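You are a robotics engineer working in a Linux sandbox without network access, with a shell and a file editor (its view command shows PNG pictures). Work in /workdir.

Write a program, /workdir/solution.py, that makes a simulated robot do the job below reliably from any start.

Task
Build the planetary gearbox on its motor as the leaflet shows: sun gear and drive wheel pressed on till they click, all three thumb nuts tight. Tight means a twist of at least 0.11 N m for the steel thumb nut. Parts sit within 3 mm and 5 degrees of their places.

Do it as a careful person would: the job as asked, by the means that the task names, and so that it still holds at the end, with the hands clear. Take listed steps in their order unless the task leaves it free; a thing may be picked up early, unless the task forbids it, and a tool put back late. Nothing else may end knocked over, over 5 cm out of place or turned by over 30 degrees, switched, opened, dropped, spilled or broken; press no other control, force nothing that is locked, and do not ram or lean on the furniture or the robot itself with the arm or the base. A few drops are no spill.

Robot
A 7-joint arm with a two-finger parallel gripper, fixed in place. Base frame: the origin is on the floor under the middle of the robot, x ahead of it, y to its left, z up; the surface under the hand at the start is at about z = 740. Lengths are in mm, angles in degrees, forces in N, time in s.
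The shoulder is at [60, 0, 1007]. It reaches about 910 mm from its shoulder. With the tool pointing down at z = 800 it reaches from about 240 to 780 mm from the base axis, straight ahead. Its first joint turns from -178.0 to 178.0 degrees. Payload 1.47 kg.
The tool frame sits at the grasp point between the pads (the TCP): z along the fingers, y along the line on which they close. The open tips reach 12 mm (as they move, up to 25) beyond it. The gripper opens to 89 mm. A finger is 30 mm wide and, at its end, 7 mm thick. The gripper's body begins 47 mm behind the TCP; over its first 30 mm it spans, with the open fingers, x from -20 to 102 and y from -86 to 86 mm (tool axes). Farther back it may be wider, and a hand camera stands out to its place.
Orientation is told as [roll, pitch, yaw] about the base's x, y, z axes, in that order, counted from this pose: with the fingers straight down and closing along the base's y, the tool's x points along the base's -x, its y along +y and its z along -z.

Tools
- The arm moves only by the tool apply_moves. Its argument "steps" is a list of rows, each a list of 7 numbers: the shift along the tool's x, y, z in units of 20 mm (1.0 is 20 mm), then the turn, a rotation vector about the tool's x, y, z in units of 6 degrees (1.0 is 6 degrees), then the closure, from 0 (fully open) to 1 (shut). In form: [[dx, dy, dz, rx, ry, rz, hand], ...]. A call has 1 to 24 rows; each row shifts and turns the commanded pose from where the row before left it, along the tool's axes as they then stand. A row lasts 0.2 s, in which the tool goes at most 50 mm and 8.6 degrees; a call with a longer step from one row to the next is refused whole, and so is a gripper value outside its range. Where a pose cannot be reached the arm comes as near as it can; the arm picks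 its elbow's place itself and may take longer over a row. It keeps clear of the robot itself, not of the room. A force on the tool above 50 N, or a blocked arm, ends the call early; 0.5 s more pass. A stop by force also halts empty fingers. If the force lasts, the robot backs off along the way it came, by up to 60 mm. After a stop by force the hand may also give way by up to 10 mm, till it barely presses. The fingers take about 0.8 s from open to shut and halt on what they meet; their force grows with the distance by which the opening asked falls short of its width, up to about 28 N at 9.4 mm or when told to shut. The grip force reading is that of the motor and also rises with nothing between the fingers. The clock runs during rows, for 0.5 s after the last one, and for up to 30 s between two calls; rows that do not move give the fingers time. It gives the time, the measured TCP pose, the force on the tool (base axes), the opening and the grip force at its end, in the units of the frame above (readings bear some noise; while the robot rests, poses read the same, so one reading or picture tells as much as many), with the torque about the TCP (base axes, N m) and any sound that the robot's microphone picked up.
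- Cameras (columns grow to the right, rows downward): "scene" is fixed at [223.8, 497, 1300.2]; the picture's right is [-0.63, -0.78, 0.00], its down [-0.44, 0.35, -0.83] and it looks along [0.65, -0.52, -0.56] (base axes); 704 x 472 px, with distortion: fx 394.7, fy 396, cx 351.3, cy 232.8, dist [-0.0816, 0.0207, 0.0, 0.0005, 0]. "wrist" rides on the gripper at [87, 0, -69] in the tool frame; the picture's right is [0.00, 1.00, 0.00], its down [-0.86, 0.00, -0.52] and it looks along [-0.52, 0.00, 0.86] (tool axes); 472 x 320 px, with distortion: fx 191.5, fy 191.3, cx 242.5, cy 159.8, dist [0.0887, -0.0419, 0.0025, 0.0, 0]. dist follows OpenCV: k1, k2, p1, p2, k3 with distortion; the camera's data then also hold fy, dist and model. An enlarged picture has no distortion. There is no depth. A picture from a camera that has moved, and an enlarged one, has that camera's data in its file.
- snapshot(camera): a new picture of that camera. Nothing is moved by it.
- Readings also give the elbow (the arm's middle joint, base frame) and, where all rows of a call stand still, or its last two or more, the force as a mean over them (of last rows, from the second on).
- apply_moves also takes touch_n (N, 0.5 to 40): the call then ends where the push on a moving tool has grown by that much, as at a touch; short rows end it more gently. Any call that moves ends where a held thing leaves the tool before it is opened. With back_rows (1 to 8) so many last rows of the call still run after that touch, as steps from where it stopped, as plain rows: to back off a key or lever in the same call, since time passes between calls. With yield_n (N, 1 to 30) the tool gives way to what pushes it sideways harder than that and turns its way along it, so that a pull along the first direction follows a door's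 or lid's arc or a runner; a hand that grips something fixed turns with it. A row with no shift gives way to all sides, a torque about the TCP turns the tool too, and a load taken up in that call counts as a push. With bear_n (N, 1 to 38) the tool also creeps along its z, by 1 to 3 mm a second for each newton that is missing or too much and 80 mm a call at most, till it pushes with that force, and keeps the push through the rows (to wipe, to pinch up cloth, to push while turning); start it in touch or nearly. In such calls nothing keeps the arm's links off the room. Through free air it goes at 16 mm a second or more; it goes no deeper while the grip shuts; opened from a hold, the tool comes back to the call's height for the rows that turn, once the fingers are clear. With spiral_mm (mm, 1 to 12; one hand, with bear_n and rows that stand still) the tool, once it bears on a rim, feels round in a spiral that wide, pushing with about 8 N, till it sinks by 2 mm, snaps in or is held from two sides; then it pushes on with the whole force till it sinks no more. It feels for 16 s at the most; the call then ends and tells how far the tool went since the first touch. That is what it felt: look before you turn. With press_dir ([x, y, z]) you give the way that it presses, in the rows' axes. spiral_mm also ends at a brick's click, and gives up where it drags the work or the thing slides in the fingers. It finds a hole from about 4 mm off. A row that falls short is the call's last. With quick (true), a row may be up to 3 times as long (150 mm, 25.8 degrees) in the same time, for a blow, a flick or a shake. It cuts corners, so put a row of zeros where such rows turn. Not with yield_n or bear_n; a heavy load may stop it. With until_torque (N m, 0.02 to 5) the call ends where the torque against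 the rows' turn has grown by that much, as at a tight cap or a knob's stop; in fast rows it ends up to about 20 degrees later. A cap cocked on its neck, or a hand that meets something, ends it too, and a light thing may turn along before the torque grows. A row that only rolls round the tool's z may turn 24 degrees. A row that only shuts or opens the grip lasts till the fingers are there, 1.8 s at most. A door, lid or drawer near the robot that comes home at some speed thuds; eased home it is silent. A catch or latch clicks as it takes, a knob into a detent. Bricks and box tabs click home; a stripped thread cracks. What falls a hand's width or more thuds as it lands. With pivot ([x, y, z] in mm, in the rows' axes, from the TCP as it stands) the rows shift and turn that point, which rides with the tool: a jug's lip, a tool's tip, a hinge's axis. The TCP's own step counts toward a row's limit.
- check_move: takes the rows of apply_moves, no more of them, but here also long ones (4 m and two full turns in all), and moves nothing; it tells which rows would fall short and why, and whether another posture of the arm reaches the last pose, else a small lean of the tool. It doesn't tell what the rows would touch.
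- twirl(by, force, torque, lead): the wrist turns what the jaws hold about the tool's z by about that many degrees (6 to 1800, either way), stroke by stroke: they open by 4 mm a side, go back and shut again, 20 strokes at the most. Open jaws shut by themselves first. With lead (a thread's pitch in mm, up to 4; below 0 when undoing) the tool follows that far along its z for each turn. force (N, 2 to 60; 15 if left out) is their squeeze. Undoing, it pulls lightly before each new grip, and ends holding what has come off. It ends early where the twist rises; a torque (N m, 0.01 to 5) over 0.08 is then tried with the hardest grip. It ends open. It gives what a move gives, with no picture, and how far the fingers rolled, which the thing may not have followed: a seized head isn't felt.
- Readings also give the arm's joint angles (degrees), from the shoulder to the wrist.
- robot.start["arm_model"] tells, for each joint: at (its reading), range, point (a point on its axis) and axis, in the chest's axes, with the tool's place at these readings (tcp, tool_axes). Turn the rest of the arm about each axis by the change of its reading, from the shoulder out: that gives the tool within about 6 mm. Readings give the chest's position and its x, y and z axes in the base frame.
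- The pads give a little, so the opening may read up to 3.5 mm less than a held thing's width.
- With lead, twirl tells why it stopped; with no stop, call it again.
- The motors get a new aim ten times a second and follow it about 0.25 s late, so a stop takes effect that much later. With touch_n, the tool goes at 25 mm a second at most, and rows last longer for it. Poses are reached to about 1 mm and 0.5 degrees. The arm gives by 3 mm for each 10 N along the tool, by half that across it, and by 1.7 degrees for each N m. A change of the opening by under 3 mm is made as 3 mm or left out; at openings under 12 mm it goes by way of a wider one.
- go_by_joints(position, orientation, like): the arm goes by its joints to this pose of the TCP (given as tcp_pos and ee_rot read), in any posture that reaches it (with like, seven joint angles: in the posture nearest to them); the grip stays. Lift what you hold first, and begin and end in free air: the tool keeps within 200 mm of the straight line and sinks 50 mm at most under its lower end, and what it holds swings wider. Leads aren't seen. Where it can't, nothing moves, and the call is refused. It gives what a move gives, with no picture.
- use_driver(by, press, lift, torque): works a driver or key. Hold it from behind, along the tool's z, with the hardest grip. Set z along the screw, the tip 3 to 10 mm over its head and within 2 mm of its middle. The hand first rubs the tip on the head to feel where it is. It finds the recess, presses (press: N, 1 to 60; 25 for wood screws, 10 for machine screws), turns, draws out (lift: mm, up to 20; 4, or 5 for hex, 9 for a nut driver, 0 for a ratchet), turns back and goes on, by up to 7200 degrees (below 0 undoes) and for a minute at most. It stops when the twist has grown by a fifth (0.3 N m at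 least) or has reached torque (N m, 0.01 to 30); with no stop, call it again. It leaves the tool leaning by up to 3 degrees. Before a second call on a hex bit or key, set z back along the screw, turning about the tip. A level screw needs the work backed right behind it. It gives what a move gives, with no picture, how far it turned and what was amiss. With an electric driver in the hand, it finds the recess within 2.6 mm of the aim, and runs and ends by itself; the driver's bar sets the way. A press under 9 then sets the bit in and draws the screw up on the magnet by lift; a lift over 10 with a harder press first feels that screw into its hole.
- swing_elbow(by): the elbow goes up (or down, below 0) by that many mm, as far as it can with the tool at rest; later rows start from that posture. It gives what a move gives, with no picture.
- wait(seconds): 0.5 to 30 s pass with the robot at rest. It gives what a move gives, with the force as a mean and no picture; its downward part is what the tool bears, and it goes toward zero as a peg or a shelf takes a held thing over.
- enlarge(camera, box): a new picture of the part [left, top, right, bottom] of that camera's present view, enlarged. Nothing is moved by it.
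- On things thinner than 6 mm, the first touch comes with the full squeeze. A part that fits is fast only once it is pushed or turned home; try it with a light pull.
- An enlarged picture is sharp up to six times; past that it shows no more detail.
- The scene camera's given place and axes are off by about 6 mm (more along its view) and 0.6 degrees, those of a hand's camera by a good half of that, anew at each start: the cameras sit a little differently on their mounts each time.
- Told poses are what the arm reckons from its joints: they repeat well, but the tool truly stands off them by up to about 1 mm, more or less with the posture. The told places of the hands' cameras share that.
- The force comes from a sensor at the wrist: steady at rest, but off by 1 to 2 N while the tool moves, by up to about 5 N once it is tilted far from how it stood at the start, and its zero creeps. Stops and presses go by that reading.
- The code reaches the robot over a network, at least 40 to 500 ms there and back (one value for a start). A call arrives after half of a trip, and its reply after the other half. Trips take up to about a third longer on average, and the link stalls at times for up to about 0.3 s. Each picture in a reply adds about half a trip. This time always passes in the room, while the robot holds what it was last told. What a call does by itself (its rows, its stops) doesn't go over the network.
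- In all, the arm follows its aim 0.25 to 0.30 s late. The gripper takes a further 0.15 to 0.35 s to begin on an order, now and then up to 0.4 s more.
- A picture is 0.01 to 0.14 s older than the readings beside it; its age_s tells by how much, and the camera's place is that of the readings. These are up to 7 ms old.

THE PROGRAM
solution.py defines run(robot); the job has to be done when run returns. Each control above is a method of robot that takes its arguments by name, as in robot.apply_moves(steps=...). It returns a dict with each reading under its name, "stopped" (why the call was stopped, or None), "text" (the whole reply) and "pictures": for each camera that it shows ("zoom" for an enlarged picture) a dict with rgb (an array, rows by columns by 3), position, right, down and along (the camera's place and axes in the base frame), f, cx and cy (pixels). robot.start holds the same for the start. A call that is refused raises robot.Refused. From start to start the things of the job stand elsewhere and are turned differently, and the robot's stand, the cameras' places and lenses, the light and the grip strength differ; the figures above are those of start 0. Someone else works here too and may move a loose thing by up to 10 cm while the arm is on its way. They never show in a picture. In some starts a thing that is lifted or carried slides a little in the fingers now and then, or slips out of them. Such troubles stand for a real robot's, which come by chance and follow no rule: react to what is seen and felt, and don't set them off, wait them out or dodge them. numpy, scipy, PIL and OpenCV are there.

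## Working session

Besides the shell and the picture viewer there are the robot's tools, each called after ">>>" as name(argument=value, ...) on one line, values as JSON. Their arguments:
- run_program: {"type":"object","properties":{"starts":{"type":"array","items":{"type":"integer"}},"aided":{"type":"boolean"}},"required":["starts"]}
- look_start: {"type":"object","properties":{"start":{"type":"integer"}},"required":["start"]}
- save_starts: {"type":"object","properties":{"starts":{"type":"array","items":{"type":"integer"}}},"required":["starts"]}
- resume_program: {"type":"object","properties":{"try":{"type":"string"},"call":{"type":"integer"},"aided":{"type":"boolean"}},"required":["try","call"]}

Start 0 reads:
clock: 0.0
tcp_pos: [429.9, -171.1, 1031.3]
ee_rot: [0.0, 0.0, 0.0]
ft_force: [0.0, 0.0, 0.0]
wrist_torque: [0.0, 0.0, 0.0]
gripper_width: 88.8
grasp_force: 0.1
joint angles: [-42.9, -14.4, 16.1, 120.7, 4.1, 73.1, 151.6]
elbow: [52.0, 26.8, 1303.0]
chest position: [-0.1, -0.0, 1007.2]
chest axes: [[1.0, 0.0, 0.0], [0.0, 1.0, 0.0], [0.0, 0.0, 1.0]]
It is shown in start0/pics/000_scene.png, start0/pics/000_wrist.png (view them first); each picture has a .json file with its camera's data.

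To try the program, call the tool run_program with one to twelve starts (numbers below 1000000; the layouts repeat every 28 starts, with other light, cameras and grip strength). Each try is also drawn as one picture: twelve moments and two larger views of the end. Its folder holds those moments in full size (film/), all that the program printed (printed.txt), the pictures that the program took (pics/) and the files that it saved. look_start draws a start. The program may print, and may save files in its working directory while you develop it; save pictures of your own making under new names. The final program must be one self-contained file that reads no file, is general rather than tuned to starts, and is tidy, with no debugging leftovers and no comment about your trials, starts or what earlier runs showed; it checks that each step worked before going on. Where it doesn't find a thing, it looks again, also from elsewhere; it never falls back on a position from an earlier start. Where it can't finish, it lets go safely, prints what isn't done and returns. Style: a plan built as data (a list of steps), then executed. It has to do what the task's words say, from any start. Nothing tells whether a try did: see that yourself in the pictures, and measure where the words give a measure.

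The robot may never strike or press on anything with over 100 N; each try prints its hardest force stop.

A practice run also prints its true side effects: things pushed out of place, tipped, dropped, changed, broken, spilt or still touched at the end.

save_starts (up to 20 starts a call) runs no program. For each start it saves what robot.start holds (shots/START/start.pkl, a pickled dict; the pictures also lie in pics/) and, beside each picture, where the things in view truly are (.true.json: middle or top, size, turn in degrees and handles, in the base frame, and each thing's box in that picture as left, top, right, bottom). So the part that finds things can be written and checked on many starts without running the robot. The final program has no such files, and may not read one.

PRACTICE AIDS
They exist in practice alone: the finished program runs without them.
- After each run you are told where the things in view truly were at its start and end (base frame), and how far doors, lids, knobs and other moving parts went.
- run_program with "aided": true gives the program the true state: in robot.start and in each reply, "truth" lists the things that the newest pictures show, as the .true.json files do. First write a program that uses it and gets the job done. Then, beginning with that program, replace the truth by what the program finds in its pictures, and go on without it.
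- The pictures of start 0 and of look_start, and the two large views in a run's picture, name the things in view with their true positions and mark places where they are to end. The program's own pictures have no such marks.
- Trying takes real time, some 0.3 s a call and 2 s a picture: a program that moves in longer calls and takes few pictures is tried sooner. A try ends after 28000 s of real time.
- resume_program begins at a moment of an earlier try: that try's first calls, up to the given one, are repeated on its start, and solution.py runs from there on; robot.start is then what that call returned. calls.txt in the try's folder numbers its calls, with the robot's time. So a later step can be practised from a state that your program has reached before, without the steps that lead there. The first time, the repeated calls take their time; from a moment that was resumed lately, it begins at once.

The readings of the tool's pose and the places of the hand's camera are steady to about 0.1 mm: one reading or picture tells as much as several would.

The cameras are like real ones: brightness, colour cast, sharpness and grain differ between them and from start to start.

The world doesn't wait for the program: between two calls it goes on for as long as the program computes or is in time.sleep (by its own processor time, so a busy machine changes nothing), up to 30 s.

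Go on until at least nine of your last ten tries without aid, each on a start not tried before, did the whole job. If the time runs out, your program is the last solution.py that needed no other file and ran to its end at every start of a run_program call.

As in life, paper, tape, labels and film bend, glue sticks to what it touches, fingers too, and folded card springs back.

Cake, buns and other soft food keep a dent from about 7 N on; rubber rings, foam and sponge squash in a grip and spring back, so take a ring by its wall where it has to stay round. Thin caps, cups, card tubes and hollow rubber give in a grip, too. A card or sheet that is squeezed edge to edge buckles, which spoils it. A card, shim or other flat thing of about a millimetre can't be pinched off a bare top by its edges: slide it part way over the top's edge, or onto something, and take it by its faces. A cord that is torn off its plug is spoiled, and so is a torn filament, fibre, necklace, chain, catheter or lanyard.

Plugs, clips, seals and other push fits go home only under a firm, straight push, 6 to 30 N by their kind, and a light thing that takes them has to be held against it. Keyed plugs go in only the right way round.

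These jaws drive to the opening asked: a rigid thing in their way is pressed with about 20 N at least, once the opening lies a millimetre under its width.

```bash
cd /workdir; ls -laR . | head -50; cat start0/pics/*.json; nproc; free -g; python3 -V
```

```text
.:
total 16
drwxr-xr-x  4 agent agent 4096 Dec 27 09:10 .
drwxr-xr-x 22 root  root  4096 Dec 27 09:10 ..
drwxr-xr-x  2 agent agent 4096 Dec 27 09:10 pics
drwxr-xr-x  3 agent agent 4096 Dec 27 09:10 start0

./pics:
total 8
drwxr-xr-x 2 agent agent 4096 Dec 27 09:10 .
drwxr-xr-x 4 agent agent 4096 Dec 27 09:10 ..

./start0:
total 12
drwxr-xr-x 3 agent agent 4096 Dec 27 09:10 .
drwxr-xr-x 4 agent agent 4096 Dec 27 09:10 ..
drwxr-xr-x 2 agent agent 4096 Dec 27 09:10 pics

./start0/pics:
total 676
drwxr-xr-x 2 agent agent   4096 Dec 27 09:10 .
drwxr-xr-x 3 agent agent   4096 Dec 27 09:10 ..
-rw-r--r-- 1 agent agent    270 Jan  1  1970 000_scene.json
-rw-r--r-- 1 agent agent 471243 Jan  1  1970 000_scene.png
-rw-r--r-- 1 agent agent    269 Jan  1  1970 000_wrist.json
-rw-r--r-- 1 agent agent 199543 Jan  1  1970 000_wrist.png
{"position": [223.8, 497.0, 1300.2], "right": [-0.6264, -0.7795, 0.0], "down": [-0.4356, 0.35, -0.8293], "along": [0.6465, -0.5195, -0.5588], "f": 394.7, "cx": 351.3, "cy": 232.8, "fy": 396.0, "dist": [-0.0816, 0.0207, 0.0, 0.0005, 0], "model": "radial", "age_s": 0.071}{"position": [343.4, -170.2, 1099.9], "right": [-0.0008, 1.0, 0.0003], "down": [0.8555, 0.0005, 0.5179], "along": [0.5179, 0.0006, -0.8555], "f": 191.5, "cx": 242.5, "cy": 159.8, "fy": 191.3, "dist": [0.0887, -0.0419, 0.0025, 0.0, 0], "model": "radial", "age_s": 0.073}2
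               total        used        free      shared  buff/cache   available
Mem:               3           0           3           0           0           3
Swap:              0           0           0
Python 3.13.15
```

View /workdir/start0/pics/000_scene.png

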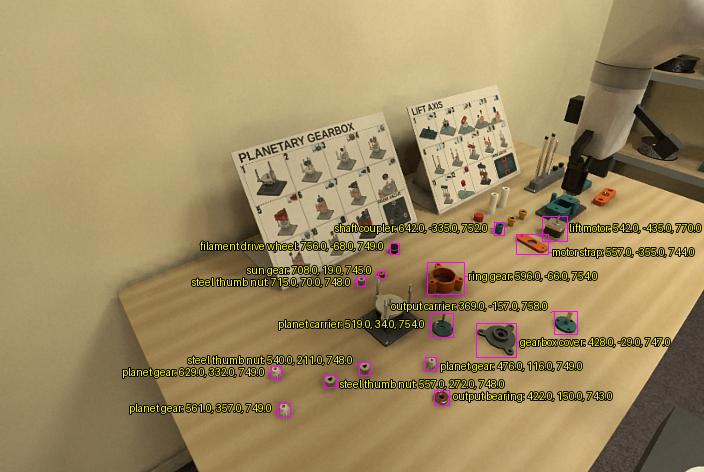

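View /workdir/start0/pics/000_wrist.png

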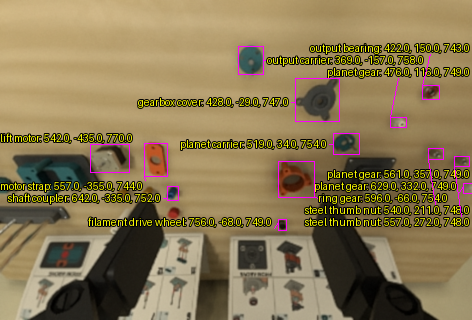

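>>> save_starts(starts=[0,1,2,3,4,5,6,7,8,9,10,11,12,13,14,15,16,17,18,19])

```text
shots/0: start.pkl, pics/000_scene.true.json, pics/000_wrist.true.json
shots/1: start.pkl, pics/000_scene.true.json, pics/000_wrist.true.json
shots/2: start.pkl, pics/000_scene.true.json, pics/000_wrist.true.json
shots/3: start.pkl, pics/000_scene.true.json, pics/000_wrist.true.json
shots/4: start.pkl, pics/000_scene.true.json, pics/000_wrist.true.json
shots/5: start.pkl, pics/000_scene.true.json, pics/000_wrist.true.json
shots/6: start.pkl, pics/000_scene.true.json, pics/000_wrist.true.json
shots/7: start.pkl, pics/000_scene.true.json, pics/000_wrist.true.json
shots/8: start.pkl, pics/000_scene.true.json, pics/000_wrist.true.json
shots/9: start.pkl, pics/000_scene.true.json, pics/000_wrist.true.json
shots/10: start.pkl, pics/000_scene.true.json, pics/000_wrist.true.json
shots/11: start.pkl, pics/000_scene.true.json, pics/000_wrist.true.json
shots/12: start.pkl, pics/000_scene.true.json, pics/000_wrist.true.json
shots/13: start.pkl, pics/000_scene.true.json, pics/000_wrist.true.json
shots/14: start.pkl, pics/000_scene.true.json, pics/000_wrist.true.json
shots/15: start.pkl, pics/000_scene.true.json, pics/000_wrist.true.json
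shots/16: start.pkl, pics/000_scene.true.json, pics/000_wrist.true.json
shots/17: start.pkl, pics/000_scene.true.json, pics/000_wrist.true.json
shots/18: start.pkl, pics/000_scene.true.json, pics/000_wrist.true.json
shots/19: start.pkl, pics/000_scene.true.json, pics/000_wrist.true.json
```

>>> save_starts(starts=[20,21,22,23,24,25,26,27])

```text
shots/20: start.pkl, pics/000_scene.true.json, pics/000_wrist.true.json
shots/21: start.pkl, pics/000_scene.true.json, pics/000_wrist.true.json
shots/22: start.pkl, pics/000_scene.true.json, pics/000_wrist.true.json
shots/23: start.pkl, pics/000_scene.true.json, pics/000_wrist.true.json
shots/24: start.pkl, pics/000_scene.true.json, pics/000_wrist.true.json
shots/25: start.pkl, pics/000_scene.true.json, pics/000_wrist.true.json
shots/26: start.pkl, pics/000_scene.true.json, pics/000_wrist.true.json
shots/27: start.pkl, pics/000_scene.true.json, pics/000_wrist.true.json
```

```bash
cd /workdir; cat shots/0/pics/000_scene.true.json; echo; python3 -c "
import pickle
s=pickle.load(open('shots/0/start.pkl','rb'))
for k,v in s.items():
    if k=='pictures':
        for c,p in v.items(): print(c,{a:(b if a!='rgb' else b.shape) for a,b in p.items()})
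    else: print(k,v)
"; ls shots/0/pics; pip list 2>/dev/null
```

```text
{"time_s": 0.0, "things": [{"name": "planet carrier", "centre": [519.0, 34.0, 754.0], "size": [39.0, 39.0, 27.0], "yaw": 100.0, "tilt": 0, "foot_top_z": [740.0, 767.0], "box": [431, 313, 453, 337]}, {"name": "planet gear", "centre": [629.0, 332.0, 749.0], "size": [17.0, 17.0, 18.0], "yaw": -78.0, "tilt": 0, "foot_top_z": [740.0, 758.0], "box": [271, 366, 281, 379]}, {"name": "planet gear", "centre": [476.0, 116.0, 749.0], "size": [17.0, 17.0, 18.0], "yaw": 72.0, "tilt": 0, "foot_top_z": [740.0, 758.0], "box": [425, 357, 436, 371]}, {"name": "planet gear", "centre": [561.0, 357.0, 749.0], "size": [17.0, 17.0, 18.0], "yaw": 106.0, "tilt": 0, "foot_top_z": [740.0, 758.0], "box": [278, 403, 290, 417]}, {"name": "ring gear", "centre": [596.0, -66.0, 754.0], "size": [75.0, 70.0, 29.0], "yaw": 119.0, "tilt": 0, "foot_top_z": [740.0, 769.0], "box": [427, 262, 464, 294]}, {"name": "output carrier", "centre": [369.0, -157.0, 758.0], "size": [39.0, 39.0, 36.0], "yaw": 166.0, "tilt": 0, "foot_top_z": [740.0, 776.0], "box": [554, 311, 577, 334]}, {"name": "gearbox cover", "centre": [428.0, -29.0, 747.0], "size": [75.0, 70.0, 14.0], "yaw": 62.0, "tilt": 0, "foot_top_z": [740.0, 754.0], "box": [476, 323, 516, 357]}, {"name": "output bearing", "centre": [422.0, 150.0, 743.0], "size": [22.0, 22.0, 7.0], "yaw": 154.0, "tilt": 0, "foot_top_z": [740.0, 747.0], "box": [434, 390, 449, 405]}, {"name": "sun gear", "centre": [708.0, 19.0, 745.0], "size": [17.0, 17.0, 10.0], "yaw": 3.0, "tilt": 0, "foot_top_z": [740.0, 750.0], "box": [378, 271, 385, 278]}, {"name": "steel thumb nut", "centre": [540.0, 211.0, 748.0], "size": [17.0, 17.0, 16.0], "yaw": -110.0, "tilt": 0, "foot_top_z": [740.0, 756.0], "box": [359, 362, 370, 375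]}, {"name": "steel thumb nut", "centre": [557.0, 272.0, 748.0], "size": [17.0, 17.0, 16.0], "yaw": -137.0, "tilt": 0, "foot_top_z": [740.0, 756.0], "box": [324, 375, 336, 387]}, {"name": "steel thumb nut", "centre": [715.0, 70.0, 748.0], "size": [17.0, 17.0, 16.0], "yaw": -172.0, "tilt": 0, "foot_top_z": [740.0, 756.0], "box": [357, 276, 365, 286]}, {"name": "filament drive wheel", "centre": [756.0, -68.0, 749.0], "size": [20.0, 20.0, 17.0], "yaw": 127.0, "tilt": 0, "foot_top_z": [740.0, 757.0], "box": [390, 243, 399, 254]}, {"name": "motor strap", "centre": [557.0, -355.0, 744.0], "size": [34.0, 78.0, 8.0], "yaw": -95.0, "tilt": 0, "foot_top_z": [740.0, 748.0], "box": [516, 234, 548, 254]}, {"name": "shaft coupler", "centre": [642.0, -335.0, 752.0], "size": [19.0, 19.0, 25.0], "yaw": 90.0, "tilt": 0, "foot_top_z": [740.0, 765.0], "box": [494, 222, 504, 235]}, {"name": "lift motor", "centre": [542.0, -435.0, 770.0], "size": [42.0, 42.0, 60.0], "yaw": -84.0, "tilt": 0, "foot_top_z": [740.0, 800.0], "box": [542, 216, 567, 241]}]}
stopped None
text clock: 0.0
tcp_pos: [429.9, -171.1, 1031.3]
ee_rot: [0.0, 0.0, 0.0]
ft_force: [0.0, 0.0, 0.0]
wrist_torque: [0.0, 0.0, 0.0]
gripper_width: 88.8
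grasp_force: 0.1
joint angles: [-42.9, -14.4, 16.1, 120.7, 4.1, 73.1, 151.6]
elbow: [52.0, 26.8, 1303.0]
chest position: [-0.1, -0.0, 1007.2]
chest axes: [[1.0, 0.0, 0.0], [0.0, 1.0, 0.0], [0.0, 0.0, 1.0]]
clock 0.0
tcp_pos [429.9, -171.1, 1031.3]
ee_rot [0.0, 0.0, 0.0]
ft_force [0.0, 0.0, 0.0]
wrist_torque [0.0, 0.0, 0.0]
gripper_width 88.8
grasp_force 0.1
joint angles [-42.9, -14.4, 16.1, 120.7, 4.1, 73.1, 151.6]
elbow [52.0, 26.8, 1303.0]
chest position [-0.1, -0.0, 1007.2]
chest axes [[1.0, 0.0, 0.0], [0.0, 1.0, 0.0], [0.0, 0.0, 1.0]]
scene {'position': array([ 223.8,  497. , 1300.2]), 'right': array([-0.6264, -0.7795,  0.    ]), 'down': array([-0.4356,  0.35  , -0.8293]), 'along': array([ 0.6465, -0.5195, -0.5588]), 'f': 394.7, 'cx': 351.3, 'cy': 232.8, 'fy': 396.0, 'dist': array([-0.0816,  0.0207,  0.    ,  0.0005,  0.    ]), 'model': 'radial', 'age_s': 0.071, 'rgb': (472, 704, 3)}
wrist {'position': array([ 343.4, -170.2, 1099.9]), 'right': array([-8.e-04,  1.e+00,  3.e-04]), 'down': array([8.555e-01, 5.000e-04, 5.179e-01]), 'along': array([ 5.179e-01,  6.000e-04, -8.555e-01]), 'f': 191.5, 'cx': 242.5, 'cy': 159.8, 'fy': 191.3, 'dist': array([ 0.0887, -0.0419,  0.0025,  0.    ,  0.    ]), 'model': 'radial', 'age_s': 0.073, 'rgb': (320, 472, 3)}
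arm_model {'at': [-42.9, -14.36, 16.13, 120.71, 4.12, 73.13, 151.58], 'range': [[-175.0, 175.0], [-116.0, 118.0], [-175.0, 175.0], [-3.0, 181.0], [-175.0, 175.0], [-95.0, 178.0], [-175.0, 175.0]], 'point': [[60.0, 0.0, 0.0], [60.0, 0.0, 0.0], [6.8, 49.5, 283.8], [52.5, 26.9, 296.4], [363.1, -135.0, 271.0], [363.1, -135.0, 271.0], [429.9, -171.3, 174.0]], 'axis': [[0.0, 0.0, 1.0], [0.6807, 0.7325, 0.0], [-0.1817, 0.1688, 0.9688], [0.4568, 0.8869, -0.0689], [0.8414, -0.4559, -0.29], [0.4764, 0.8793, -0.0002], [0.0001, -0.0002, -1.0]], 'slides': [False, False, False, False, False, False, False], 'tcp': [429.9, -171.3, 24.2], 'tool_axes': [[-1.0, 0.0004, -0.0001], [0.0004, 1.0, -0.0002], [0.0001, -0.0002, -1.0]]}
000_scene.json
000_scene.png
000_scene.true.json
000_wrist.json
000_wrist.png
000_wrist.true.json
```

```bash
cd /workdir; cat > solution.py <<'EOF'
import numpy as np
from PIL import Image
def run(robot):
    for i,b in enumerate([[225,105,425,290],[235,130,335,215],[310,110,410,195],[250,190,350,275],[330,165,430,250],[350,260,440,350],[415,250,535,370],[260,340,400,430],[410,340,470,410],[340,235,410,295],[540,300,590,345]]):
        r=robot.enlarge(camera="scene",box=b)
        z=r['pictures']['zoom']
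        print(b,{k:(v if k!='rgb' else v.shape) for k,v in z.items()}, r['text'])
EOF
```

```text
(no output)
```

>>> run_program(starts=[0], aided=true)

```text
start 0: the program ran to its end; ended at 4 s after 11 calls; force stops 0; side effects: none; picture: runs/003_start0/film.png
truly, at the start (base frame, mm): planet carrier middle [519.0, 34.0, 754.0], turned 100.0 degrees; planet gear middle [629.0, 332.0, 749.0], turned -78.0 degrees; planet gear middle [476.0, 116.0, 749.0], turned 72.0 degrees; planet gear middle [561.0, 357.0, 749.0], turned 106.0 degrees; ring gear middle [596.0, -66.0, 754.0], turned 119.0 degrees; output carrier middle [369.0, -157.0, 758.0], turned 166.0 degrees; gearbox cover middle [428.0, -29.0, 747.0], turned 62.0 degrees; output bearing middle [422.0, 150.0, 743.0], turned 154.0 degrees; sun gear middle [708.0, 19.0, 745.0], turned 3.0 degrees; steel thumb nut middle [540.0, 211.0, 748.0], turned -110.0 degrees; steel thumb nut middle [557.0, 272.0, 748.0], turned -137.0 degrees; steel thumb nut middle [715.0, 70.0, 748.0], turned -172.0 degrees; filament drive wheel middle [756.0, -68.0, 749.0], turned 127.0 degrees; motor strap middle [557.0, -355.0, 744.0], turned -95.0 degrees; shaft coupler middle [642.0, -335.0, 752.0], turned 90.0 degrees; lift motor middle [542.0, -435.0, 770.0], turned -84.0 degrees
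truly, at the end (base frame, mm): planet carrier middle [519.0, 34.0, 754.0], turned 100.0 degrees; planet gear middle [629.0, 332.0, 749.0], turned -78.0 degrees; planet gear middle [476.0, 116.0, 749.0], turned 72.0 degrees; planet gear middle [561.0, 357.0, 749.0], turned 106.0 degrees; ring gear middle [596.0, -66.0, 754.0], turned 119.0 degrees; output carrier middle [369.0, -157.0, 758.0], turned 166.0 degrees; gearbox cover middle [428.0, -29.0, 747.0], turned 62.0 degrees; output bearing middle [422.0, 150.0, 743.0], turned 154.0 degrees; sun gear middle [708.0, 19.0, 745.0], turned 3.0 degrees; steel thumb nut middle [540.0, 211.0, 748.0], turned -110.0 degrees; steel thumb nut middle [557.0, 272.0, 748.0], turned -137.0 degrees; steel thumb nut middle [715.0, 70.0, 748.0], turned -172.0 degrees; filament drive wheel middle [756.0, -68.0, 749.0], turned 127.0 degrees; motor strap middle [557.0, -355.0, 744.0], turned -95.0 degrees; shaft coupler middle [642.0, -335.0, 752.0], turned 90.0 degrees; lift motor middle [542.0, -435.0, 770.0], turned -84.0 degrees
,  0.    ]), 'down': array([-0.4356,  0.35  , -0.8293]), 'along': array([ 0.6465, -0.5195, -0.5588]), 'f': 2192.5, 'cx': 638.9, 'cy': 238.4, 'age_s': 0.097, 'rgb': (474, 704, 3)} 5.55 times; it has an f, cx and cy of its own
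[330, 165, 430, 250] {'position': array([ 223.8,  497. , 1300.2]), 'right': array([-0.6264, -0.7795,  0.    ]), 'down': array([-0.4356,  0.35  , -0.8293]), 'along': array([ 0.6465, -0.5195, -0.5588]), 'f': 2197.0, 'cx': 191.2, 'cy': 377.9, 'age_s': 0.069, 'rgb': (474, 704, 3)} 5.57 times; it has an f, cx and cy of its own
[350, 260, 440, 350] {'position': array([ 223.8,  497. , 1300.2]), 'right': array([-0.6264, -0.7795,  0.    ]), 'down': array([-0.4356,  0.35  , -0.8293]), 'along': array([ 0.6465, -0.5195, -0.5588]), 'f': 2053.2, 'cx': 122.1, 'cy': -141.0, 'age_s': 0.094, 'rgb': (474, 704, 3)} 5.20 times; it has an f, cx and cy of its own
[415, 250, 535, 370] {'position': array([ 223.8,  497. , 1300.2]), 'right': array([-0.6264, -0.7795,  0.    ]), 'down': array([-0.4356,  0.35  , -0.8293]), 'along': array([ 0.6465, -0.5195, -0.5588]), 'f': 1517.3, 'cx': -133.0, 'cy': -66.1, 'age_s': 0.096, 'rgb': (474, 704, 3)} 3.84 times; it has an f, cx and cy of its own
[260, 340, 400, 430] {'position': array([ 223.8,  497. , 1300.2]), 'right': array([-0.6264, -0.7795,  0.    ]), 'down': array([-0.4356,  0.35  , -0.8293]), 'along': array([ 0.6465, -0.5195, -0.5588]), 'f': 1939.5, 'cx': 459.7, 'cy': -522.2, 'age_s': 0.088, 'rgb': (474, 704, 3)} 4.91 times; it has an f, cx and cy of its own
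[410, 340, 470, 410] {'position': array([ 223.8,  497. , 1300.2]), 'right': array([-0.6264, -0.7795,  0.    ]), 'down': array([-0.4356,  0.35  , -0.8293]), 'along': array([ 0.6465, -0.5195, -0.5588]), 'f': 2561.0, 'cx': -233.7, 'cy': -698.8, 'age_s': 0.083, 'rgb': (474, 704, 3)} 6.49 times; it has an f, cx and cy of its own
[340, 235, 410, 295] {'position': array([ 223.8,  497. , 1300.2]), 'right': array([-0.6264, -0.7795,  0.    ]), 'down': array([-0.4356,  0.35  , -0.8293]), 'along': array([ 0.6465, -0.5195, -0.5588]), 'f': 3114.3, 'cx': 164.2, 'cy': -17.4, 'age_s': 0.098, 'rgb': (474, 704, 3)} 7.89 times; it has an f, cx and cy of its own
[540, 300, 590, 345] {'position': array([ 223.8,  497. , 1300.2]), 'right': array([-0.6264, -0.7795,  0.    ]), 'down': array([-0.4356,  0.35  , -0.8293]), 'along': array([ 0.6465, -0.5195, -0.5588]), 'f': 3943.3, 'cx': -1842.3, 'cy': -682.9, 'age_s': 0.09, 'rgb': (474, 704, 3)} 9.99 times; it has an f, cx and cy of its own
```

```bash
cd /workdir; ls -R runs/003_start0; cat runs/003_start0/calls.txt
```

```text
runs/003_start0:
calls.txt
film
film.png
pics
printed.txt
solution.py

runs/003_start0/film:
00_0s.png
01_0s.png
02_0s.png
03_0s.png
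04_0s.png
05_0s.png
06_4s.png
07_4s.png
08_4s.png
09_4s.png
10_4s.png
11_4s.png

runs/003_start0/pics:
000_scene.json
000_scene.png
000_wrist.json
000_wrist.png
001_zoom.json
001_zoom.png
002_zoom.json
002_zoom.png
003_zoom.json
003_zoom.png
004_zoom.json
004_zoom.png
005_zoom.json
005_zoom.png
006_zoom.json
006_zoom.png
007_zoom.json
007_zoom.png
008_zoom.json
008_zoom.png
009_zoom.json
009_zoom.png
010_zoom.json
010_zoom.png
011_zoom.json
011_zoom.png
1 0.1 s enlarge
2 0.5 s enlarge
3 0.9 s enlarge
4 1.3 s enlarge
5 1.7 s enlarge
6 2.1 s enlarge
7 2.5 s enlarge
8 2.9 s enlarge
9 3.2 s enlarge
10 3.6 s enlarge
11 4.0 s enlarge
```

View /workdir/runs/003_start0/pics/001_zoom.png

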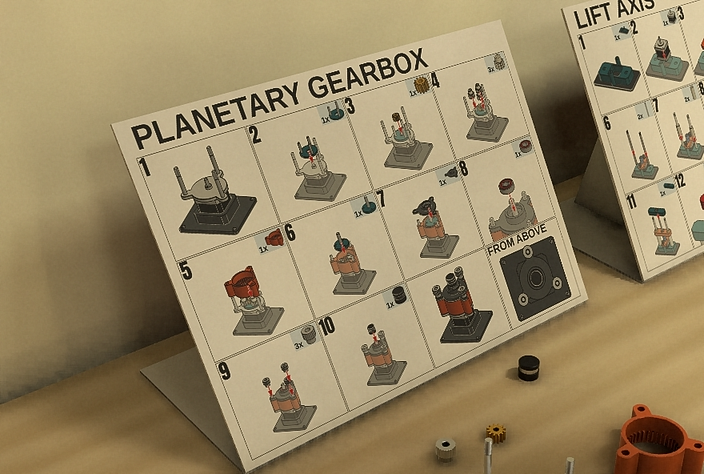

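View /workdir/runs/003_start0/pics/002_zoom.png

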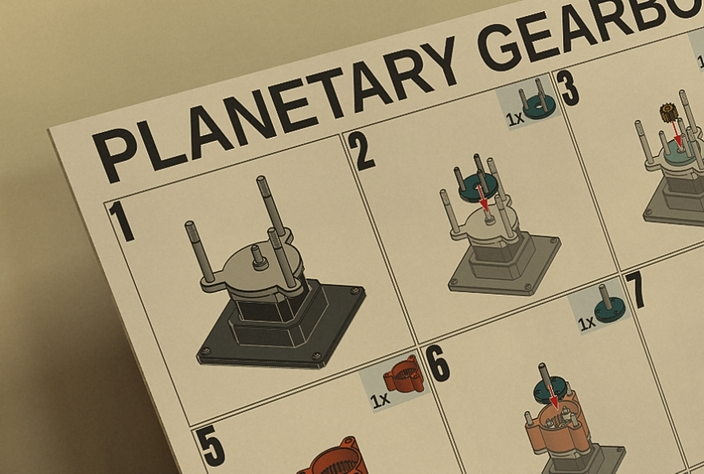

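View /workdir/runs/003_start0/pics/006_zoom.png

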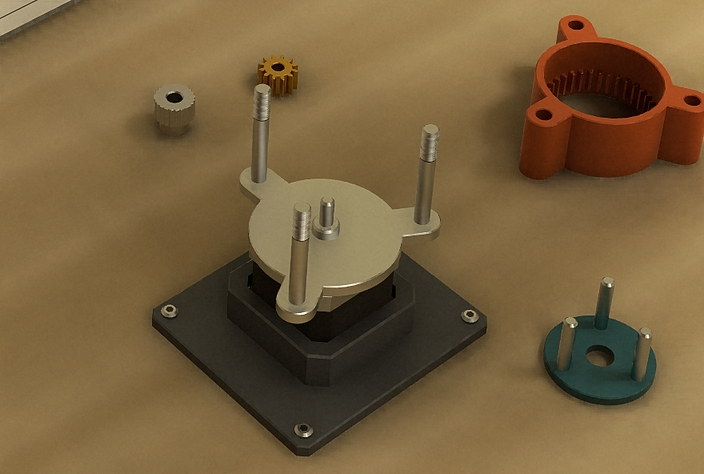

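View /workdir/runs/003_start0/pics/007_zoom.png

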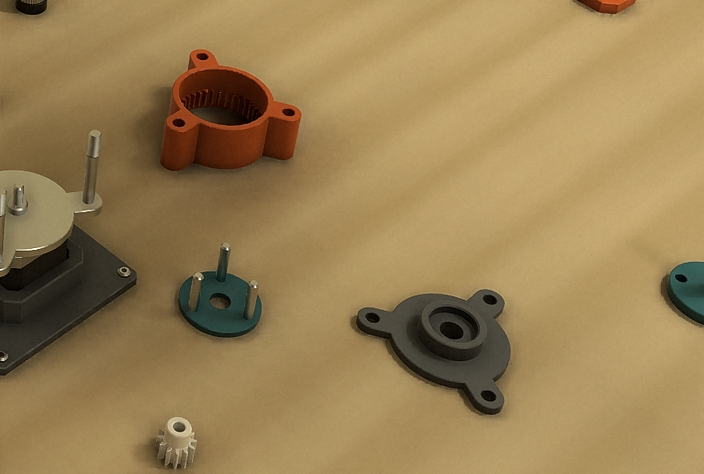

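View /workdir/runs/003_start0/film.png

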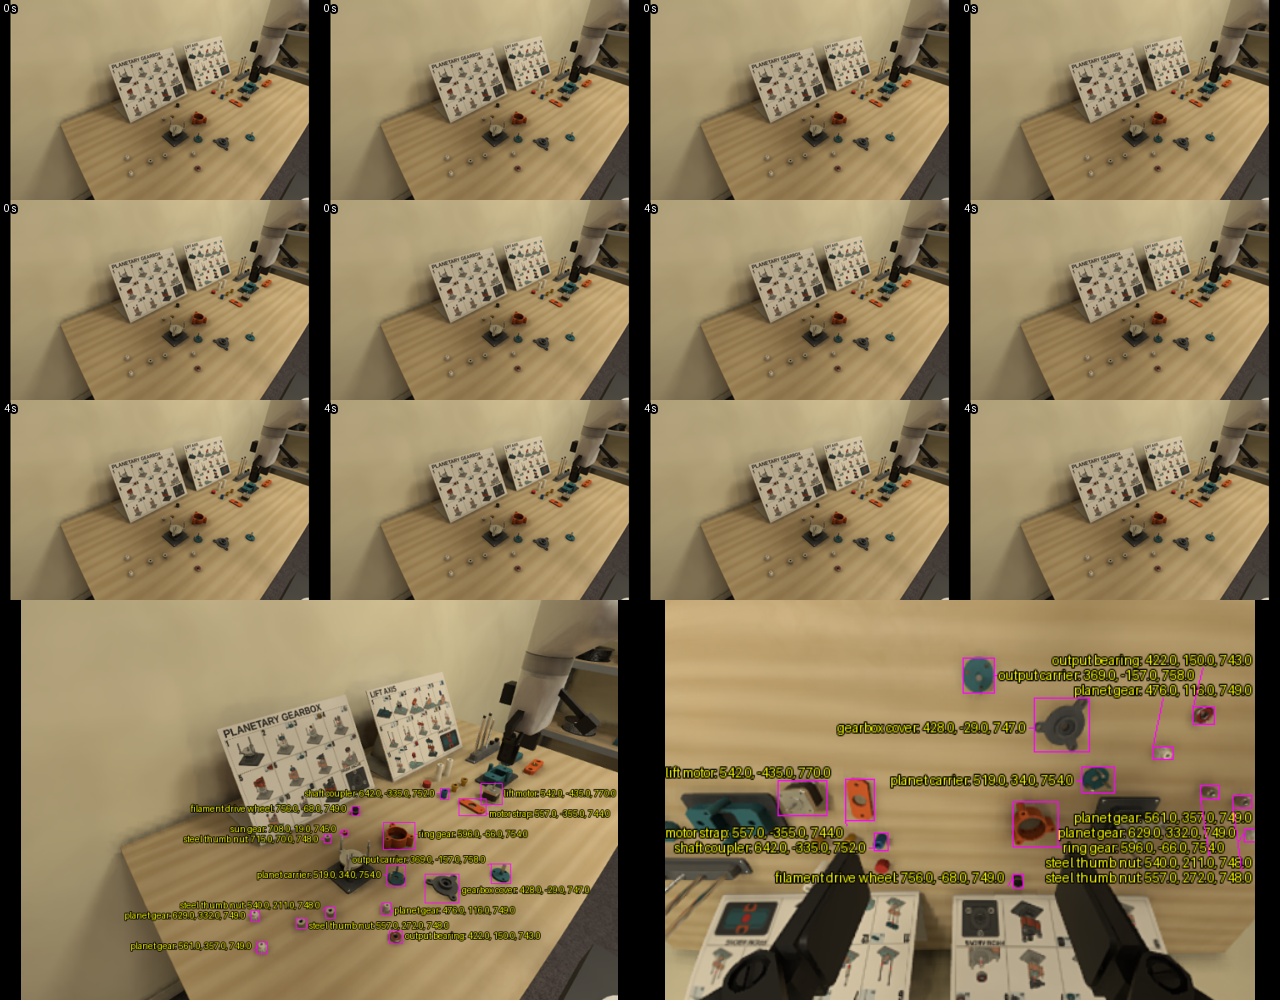

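```bash
cd /workdir; mkdir -p tmp; cat > mont.py <<'EOF'
import sys
from PIL import Image, ImageDraw
def mont(files,out,cols=2,scale=1.0,labels=None):
    ims=[Image.open(f).convert('RGB') if isinstance(f,str) else Image.fromarray(f) for f in files]
    ims=[i.resize((int(i.width*scale),int(i.height*scale)),Image.LANCZOS) for i in ims]
    w=max(i.width for i in ims);h=max(i.height for i in ims)
    rows=(len(ims)+cols-1)//cols
    M=Image.new('RGB',(w*cols,h*rows))
    d=ImageDraw.Draw(M)
    for k,i in enumerate(ims):
        M.paste(i,((k%cols)*w,(k//cols)*h))
        lab=labels[k] if labels else (files[k][-28:] if isinstance(files[k],str) else str(k))
        d.text(((k%cols)*w+3,(k//cols)*h+3),lab,fill=(255,255,0))
    M.save(out)
if __name__=='__main__':
    mont(sys.argv[4:],sys.argv[1],int(sys.argv[2]),float(sys.argv[3]))
EOF
python3 mont.py tmp/a.png 2 1 runs/003_start0/pics/00[3458]_zoom.png
python3 mont.py tmp/b.png 2 1 runs/003_start0/pics/009_zoom.png runs/003_start0/pics/01[01]_zoom.png
python3 mont.py tmp/c.png 3 0.8 shots/{1,2,3,4,5,6,7,8,9}/pics/000_scene.png
python3 - <<'EOF'
import json,pickle
for s in range(28):
    st=pickle.load(open(f'shots/{s}/start.pkl','rb'))
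    th={}
    for c in ['scene','wrist']:
        for t in json.load(open(f'shots/{s}/pics/000_{c}.true.json'))['things']:
            th[(t['name'],tuple(t['centre']))]=t
    print(s,st['tcp_pos'],st['ee_rot'],st['pictures']['scene']['position'],round(st['pictures']['scene']['f']),round(st['pictures']['wrist']['f']),len(th))
    print('    ',' '.join(f"{k[0].split()[-1][:4]}({k[1][0]:.0f},{k[1][1]:.0f},{t['foot_top_z'][0]:.0f}{',T' if t['tilt'] else ''})" for k,t in th.items()))
EOF
```

```text
0 [429.9, -171.1, 1031.3] [0.0, 0.0, 0.0] [ 223.8  497.  1300.2] 395 192 16
     carr(519,34,740) gear(629,332,740) gear(476,116,740) gear(561,357,740) gear(596,-66,740) carr(369,-157,740) cove(428,-29,740) bear(422,150,740) gear(708,19,740) nut(540,211,740) nut(557,272,740) nut(715,70,740) whee(756,-68,740) stra(557,-355,740) coup(642,-335,740) moto(542,-435,740)
1 [342.2, 311.6, 1123.7] [0.1, -0.2, 0.0] [ 220.2 -495.9 1459.4] 315 192 13
     carr(384,313,740) gear(724,22,740) gear(641,315,740) gear(696,194,740) gear(524,254,740) carr(442,-94,740) cove(635,-77,740) bear(418,26,740) gear(507,184,740) nut(580,8,740) nut(570,352,740) nut(671,112,740) whee(684,-233,740)
2 [474.9, -199.5, 1055.3] [0.0, 0.0, 0.0] [  54.4 -498.3 1460. ] 365 192 16
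     carr(430,31,740) gear(584,332,740) gear(746,277,740) gear(486,359,740) gear(561,-78,740) carr(682,-28,740) cove(575,247,740) bear(588,0,740) gear(458,247,740) nut(697,243,740) nut(716,138,740) nut(734,219,740) whee(466,-99,740) stra(557,-355,740) coup(642,-335,740) moto(542,-435,740)
3 [444.1, 151.6, 1053.4] [0.0, 0.0, 0.1] [ 223.6 -646.4 1460.6] 337 192 12
     carr(647,120,740) gear(626,5,740) gear(693,-165,740) gear(507,-73,740) carr(757,52,740) cove(834,-92,740) bear(675,-228,740) gear(678,65,740) nut(581,-21,740) nut(815,114,740) nut(573,-93,740) whee(672,-284,740)
4 [390.2, -37.3, 1111.8] [0.0, 0.0, 0.0] [ 222.1 -644.7 1302. ] 351 192 13
     carr(730,188,740) gear(481,89,740) gear(702,122,740) gear(594,10,740) gear(371,51,740) carr(520,-26,740) cove(710,33,740) bear(623,-163,740) gear(491,157,740) nut(572,276,740) nut(470,29,740) nut(351,273,740) whee(492,-112,740)
5 [454.9, -84.3, 1043.9] [0.1, -0.1, 0.0] [  54.6  498.1 1460.4] 305 192 13
     carr(670,291,740) gear(578,227,740) gear(631,201,740) gear(661,149,740) gear(425,65,740) carr(731,-50,740) cove(532,-250,740) bear(517,-11,740) gear(507,141,740) nut(686,-139,740) nut(453,346,740) nut(681,59,740) whee(639,-70,740)
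6 [446.3, 292.9, 1015.4] [0.0, 0.0, 0.0] [ 224.1 -497.8 1299.9] 347 192 13
     carr(409,105,740) gear(778,135,740) gear(813,64,740) gear(705,292,740) gear(428,-24,740) carr(778,-135,740) cove(549,-99,740) bear(638,-136,740) gear(558,84,740) nut(496,52,740) nut(525,128,740) nut(606,-20,740) whee(651,30,740)
7 [475.8, 242.0, 1121.2] [0.0, 0.0, 0.1] [ 222.2  495.6 1300.3] 400 192 13
     carr(613,202,740) gear(815,33,740) gear(537,43,740) gear(636,265,740) gear(616,-299,740) carr(728,128,740) cove(784,-86,740) bear(671,-49,740) gear(742,336,740) nut(699,357,740) nut(481,156,740) nut(703,196,740) whee(611,-81,740)
8 [432.1, -313.3, 1058.9] [0.0, 0.0, 0.2] [ 402.2  646.4 1459.4] 307 192 16
     carr(700,108,740) gear(752,59,740) gear(524,18,740) gear(572,195,740) gear(427,65,740) carr(525,-181,740) cove(675,-15,740) bear(761,-113,740) gear(686,161,740) nut(490,175,740) nut(630,191,740) nut(695,198,740) whee(618,-108,740) moto(542,-435,740) stra(557,-355,740) coup(642,-335,740)
9 [445.7, -123.5, 1023.2] [0.0, 0.0, 0.0] [ 224.1  496.9 1300.7] 392 192 15
     carr(555,-77,740) gear(716,302,740) gear(471,120,740) gear(526,125,740) gear(589,218,740) carr(405,-113,740) cove(698,-187,740) bear(536,-253,740) gear(635,387,740) nut(676,364,740) nut(691,82,740) nut(640,297,740) whee(673,165,740) stra(557,-405,740) coup(642,-385,740)
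10 [468.5, -137.5, 1016.9] [0.0, 0.0, 0.0] [  54.2 -649.3 1299.6] 304 192 16
     carr(710,316,740) gear(577,-70,740) gear(716,21,740) gear(520,-14,740) gear(474,62,740) carr(469,202,740) cove(404,-136,740) bear(691,-77,740) gear(473,-56,740) nut(629,315,740) nut(667,186,740) nut(736,210,740) whee(564,-128,740) stra(557,-405,740) coup(642,-385,740) bush(640,-440,740)
11 [475.1, 243.8, 1106.8] [0.0, 0.0, 0.2] [  55.1 -497.7 1301.6] 327 192 13
     carr(712,-155,740) gear(726,-58,740) gear(813,15,740) gear(543,197,740) gear(798,216,740) carr(691,206,740) cove(626,-216,740) bear(781,-156,740) gear(635,213,740) nut(717,129,740) nut(674,-74,740) nut(859,330,740) whee(570,9,740)
12 [403.5, -269.7, 1118.6] [0.0, 0.0, 0.0] [ 402.6  496.3 1459.9] 376 192 14
     carr(692,254,740) gear(552,7,740) gear(744,302,740) gear(728,146,740) gear(722,-125,740) carr(700,-275,740) cove(523,-197,740) bear(632,184,740) gear(505,-115,740) nut(587,225,740) nut(590,135,740) nut(568,-61,740) whee(796,-63,740) stra(607,-405,740)
13 [391.8, 235.9, 1117.0] [0.0, 0.0, 0.0] [  52.7 -496.2 1299.9] 312 192 12
     carr(710,188,740) gear(634,325,740) gear(509,141,740) gear(560,145,740) gear(549,-58,740) carr(511,-191,740) cove(735,-84,740) bear(603,-212,740) nut(597,52,740) nut(570,192,740) nut(736,32,740) whee(662,-21,740)
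14 [432.8, 6.8, 1022.0] [0.0, -0.1, 0.0] [ 223.7  497.8 1299.5] 347 192 13
     carr(526,194,740) gear(768,137,740) gear(423,319,740) gear(400,208,740) gear(623,227,740) carr(532,-186,740) cove(483,6,740) bear(679,115,740) gear(518,110,740) nut(632,316,740) nut(711,215,740) nut(497,323,740) whee(685,-27,740)
15 [185.2, -458.5, 1046.0] [0.0, 0.0, 0.0] [ 396.4 -650.4 1458.8] 261 192 13
     carr(339,-370,740) gear(234,-553,740) gear(112,-470,740) gear(244,-434,740) gear(144,-387,740) carr(29,-460,740) cove(21,-587,740) bear(-44,-499,740) gear(441,-670,740) nut(432,-514,740) nut(226,-626,740) nut(69,-727,740) whee(22,-381,740)
16 [355.2, -171.6, 1123.6] [0.0, 0.0, 0.0] [ 223.2  496.9 1459.7] 336 192 13
     carr(571,232,740) gear(669,37,740) gear(692,79,740) gear(561,292,740) gear(581,-126,740) carr(699,-331,740) cove(502,-3,740) bear(834,-218,740) gear(673,257,740) nut(501,117,740) nut(667,121,740) nut(686,-181,740) whee(539,-230,740)
17 [353.3, 400.9, 1104.6] [0.0, 0.0, 0.0] [ 224.2 -496.8 1300.9] 332 192 13
     carr(685,270,740) gear(733,116,740) gear(557,315,740) gear(517,190,740) gear(404,-32,740) carr(794,-165,740) cove(690,-79,740) bear(670,192,740) gear(708,328,740) nut(680,-11,740) nut(817,313,740) nut(623,230,740) whee(518,-45,740)
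18 [533.9, 6.8, 1042.5] [0.0, -0.1, 0.1] [  54.  -648.8 1459.3] 315 192 13
     carr(565,30,740) gear(646,304,740) gear(525,-52,740) gear(542,127,740) gear(732,-233,740) carr(606,-239,740) cove(593,-354,740) bear(591,-121,740) gear(570,-36,740) nut(744,-105,740) nut(738,89,740) nut(805,16,740) whee(756,-62,740)
19 [370.1, 63.6, 1093.7] [-0.1, 0.0, 0.1] [ 401.5  496.9 1458.8] 338 192 13
     carr(683,215,740) gear(663,-62,740) gear(637,-19,740) gear(777,315,740) gear(519,46,740) carr(746,-142,740) cove(780,27,740) bear(518,-149,740) gear(621,374,740) nut(719,297,740) nut(600,-78,740) nut(770,200,740) whee(599,-152,740)
20 [374.3, 271.9, 1116.6] [0.0, 0.0, 0.0] [ 223.6 -647.1 1460. ] 393 192 13
     carr(740,42,740) gear(789,-27,740) gear(858,68,740) gear(624,-150,740) gear(807,-344,740) carr(675,-328,740) cove(519,-262,740) bear(722,-163,740) gear(843,-42,740) nut(673,133,740) nut(771,101,740) nut(521,2,740) whee(663,-154,740)
21 [356.7, 263.8, 1108.7] [0.0, 0.0, 0.0] [  49.8  644.8 1300.9] 300 192 13
     carr(426,116,740) gear(502,360,740) gear(461,249,740) gear(511,290,740) gear(509,-252,740) carr(741,88,740) cove(620,-106,740) bear(481,-36,740) gear(503,52,740) nut(761,-144,740) nut(586,238,740) nut(572,-37,740) whee(701,-228,740)
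22 [50.6, -379.2, 1090.3] [0.0, 0.0, 0.0] [  52.3 -646.  1299.9] 322 192 13
     carr(661,-342,740) gear(460,-294,740) gear(551,-310,740) gear(407,-404,740) gear(355,-301,740) carr(300,-448,740) cove(494,-617,740) bear(330,-576,740) gear(605,-443,740) nut(396,-609,740) nut(589,-362,740) nut(526,-343,740) whee(616,-530,740)
23 [364.4, 130.6, 1125.5] [0.0, 0.0, 0.1] [  52.7 -645.3 1461.2] 305 192 7
     carr(600,267,740) gear(649,-30,740) gear(535,22,740) carr(715,-271,740) cove(736,-104,740) bear(591,-181,740) whee(541,-66,740)
24 [374.3, 115.5, 1119.9] [0.0, 0.0, 0.0] [  55.   498.6 1300.6] 382 192 13
     carr(623,200,740) gear(622,273,740) gear(571,325,740) gear(500,208,740) gear(562,-167,740) carr(484,46,740) cove(583,-34,740) bear(491,104,740) gear(719,346,740) nut(438,-43,740) nut(407,274,740) nut(696,284,740) whee(694,3,740)
25 [369.6, -197.8, 1120.7] [0.1, -0.2, 0.4] [  55.2 -497.9 1301.8] 337 192 14
     carr(690,247,740) gear(759,98,740) gear(607,275,740) gear(515,85,740) gear(504,-120,740) carr(713,-82,740) cove(673,-185,740) bear(582,-249,740) gear(659,-48,740) nut(720,121,740) nut(556,292,740) nut(603,18,740) whee(468,-23,740) stra(557,-355,740)
26 [379.2, 97.5, 1125.5] [0.0, 0.0, 0.0] [ 219.1  496.5 1459. ] 315 192 13
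     carr(682,-46,740) gear(358,55,740) gear(734,56,740) gear(639,234,740) gear(440,-165,740) carr(510,17,740) cove(580,-244,740) bear(744,-91,740) gear(568,111,740) nut(599,169,740) nut(667,-203,740) nut(410,169,740) whee(534,72,740)
27 [229.7, 398.4, 1115.2] [0.0, 0.0, 0.0] [ 399.  -644.8 1301. ] 349 192 13
     carr(714,402,740) gear(497,290,740) gear(531,189,740) gear(675,304,740) gear(754,-112,740) carr(698,73,740) cove(462,86,740) bear(542,46,740) gear(703,215,740) nut(495,-23,740) nut(735,306,740) nut(661,262,740) whee(698,164,740)
```

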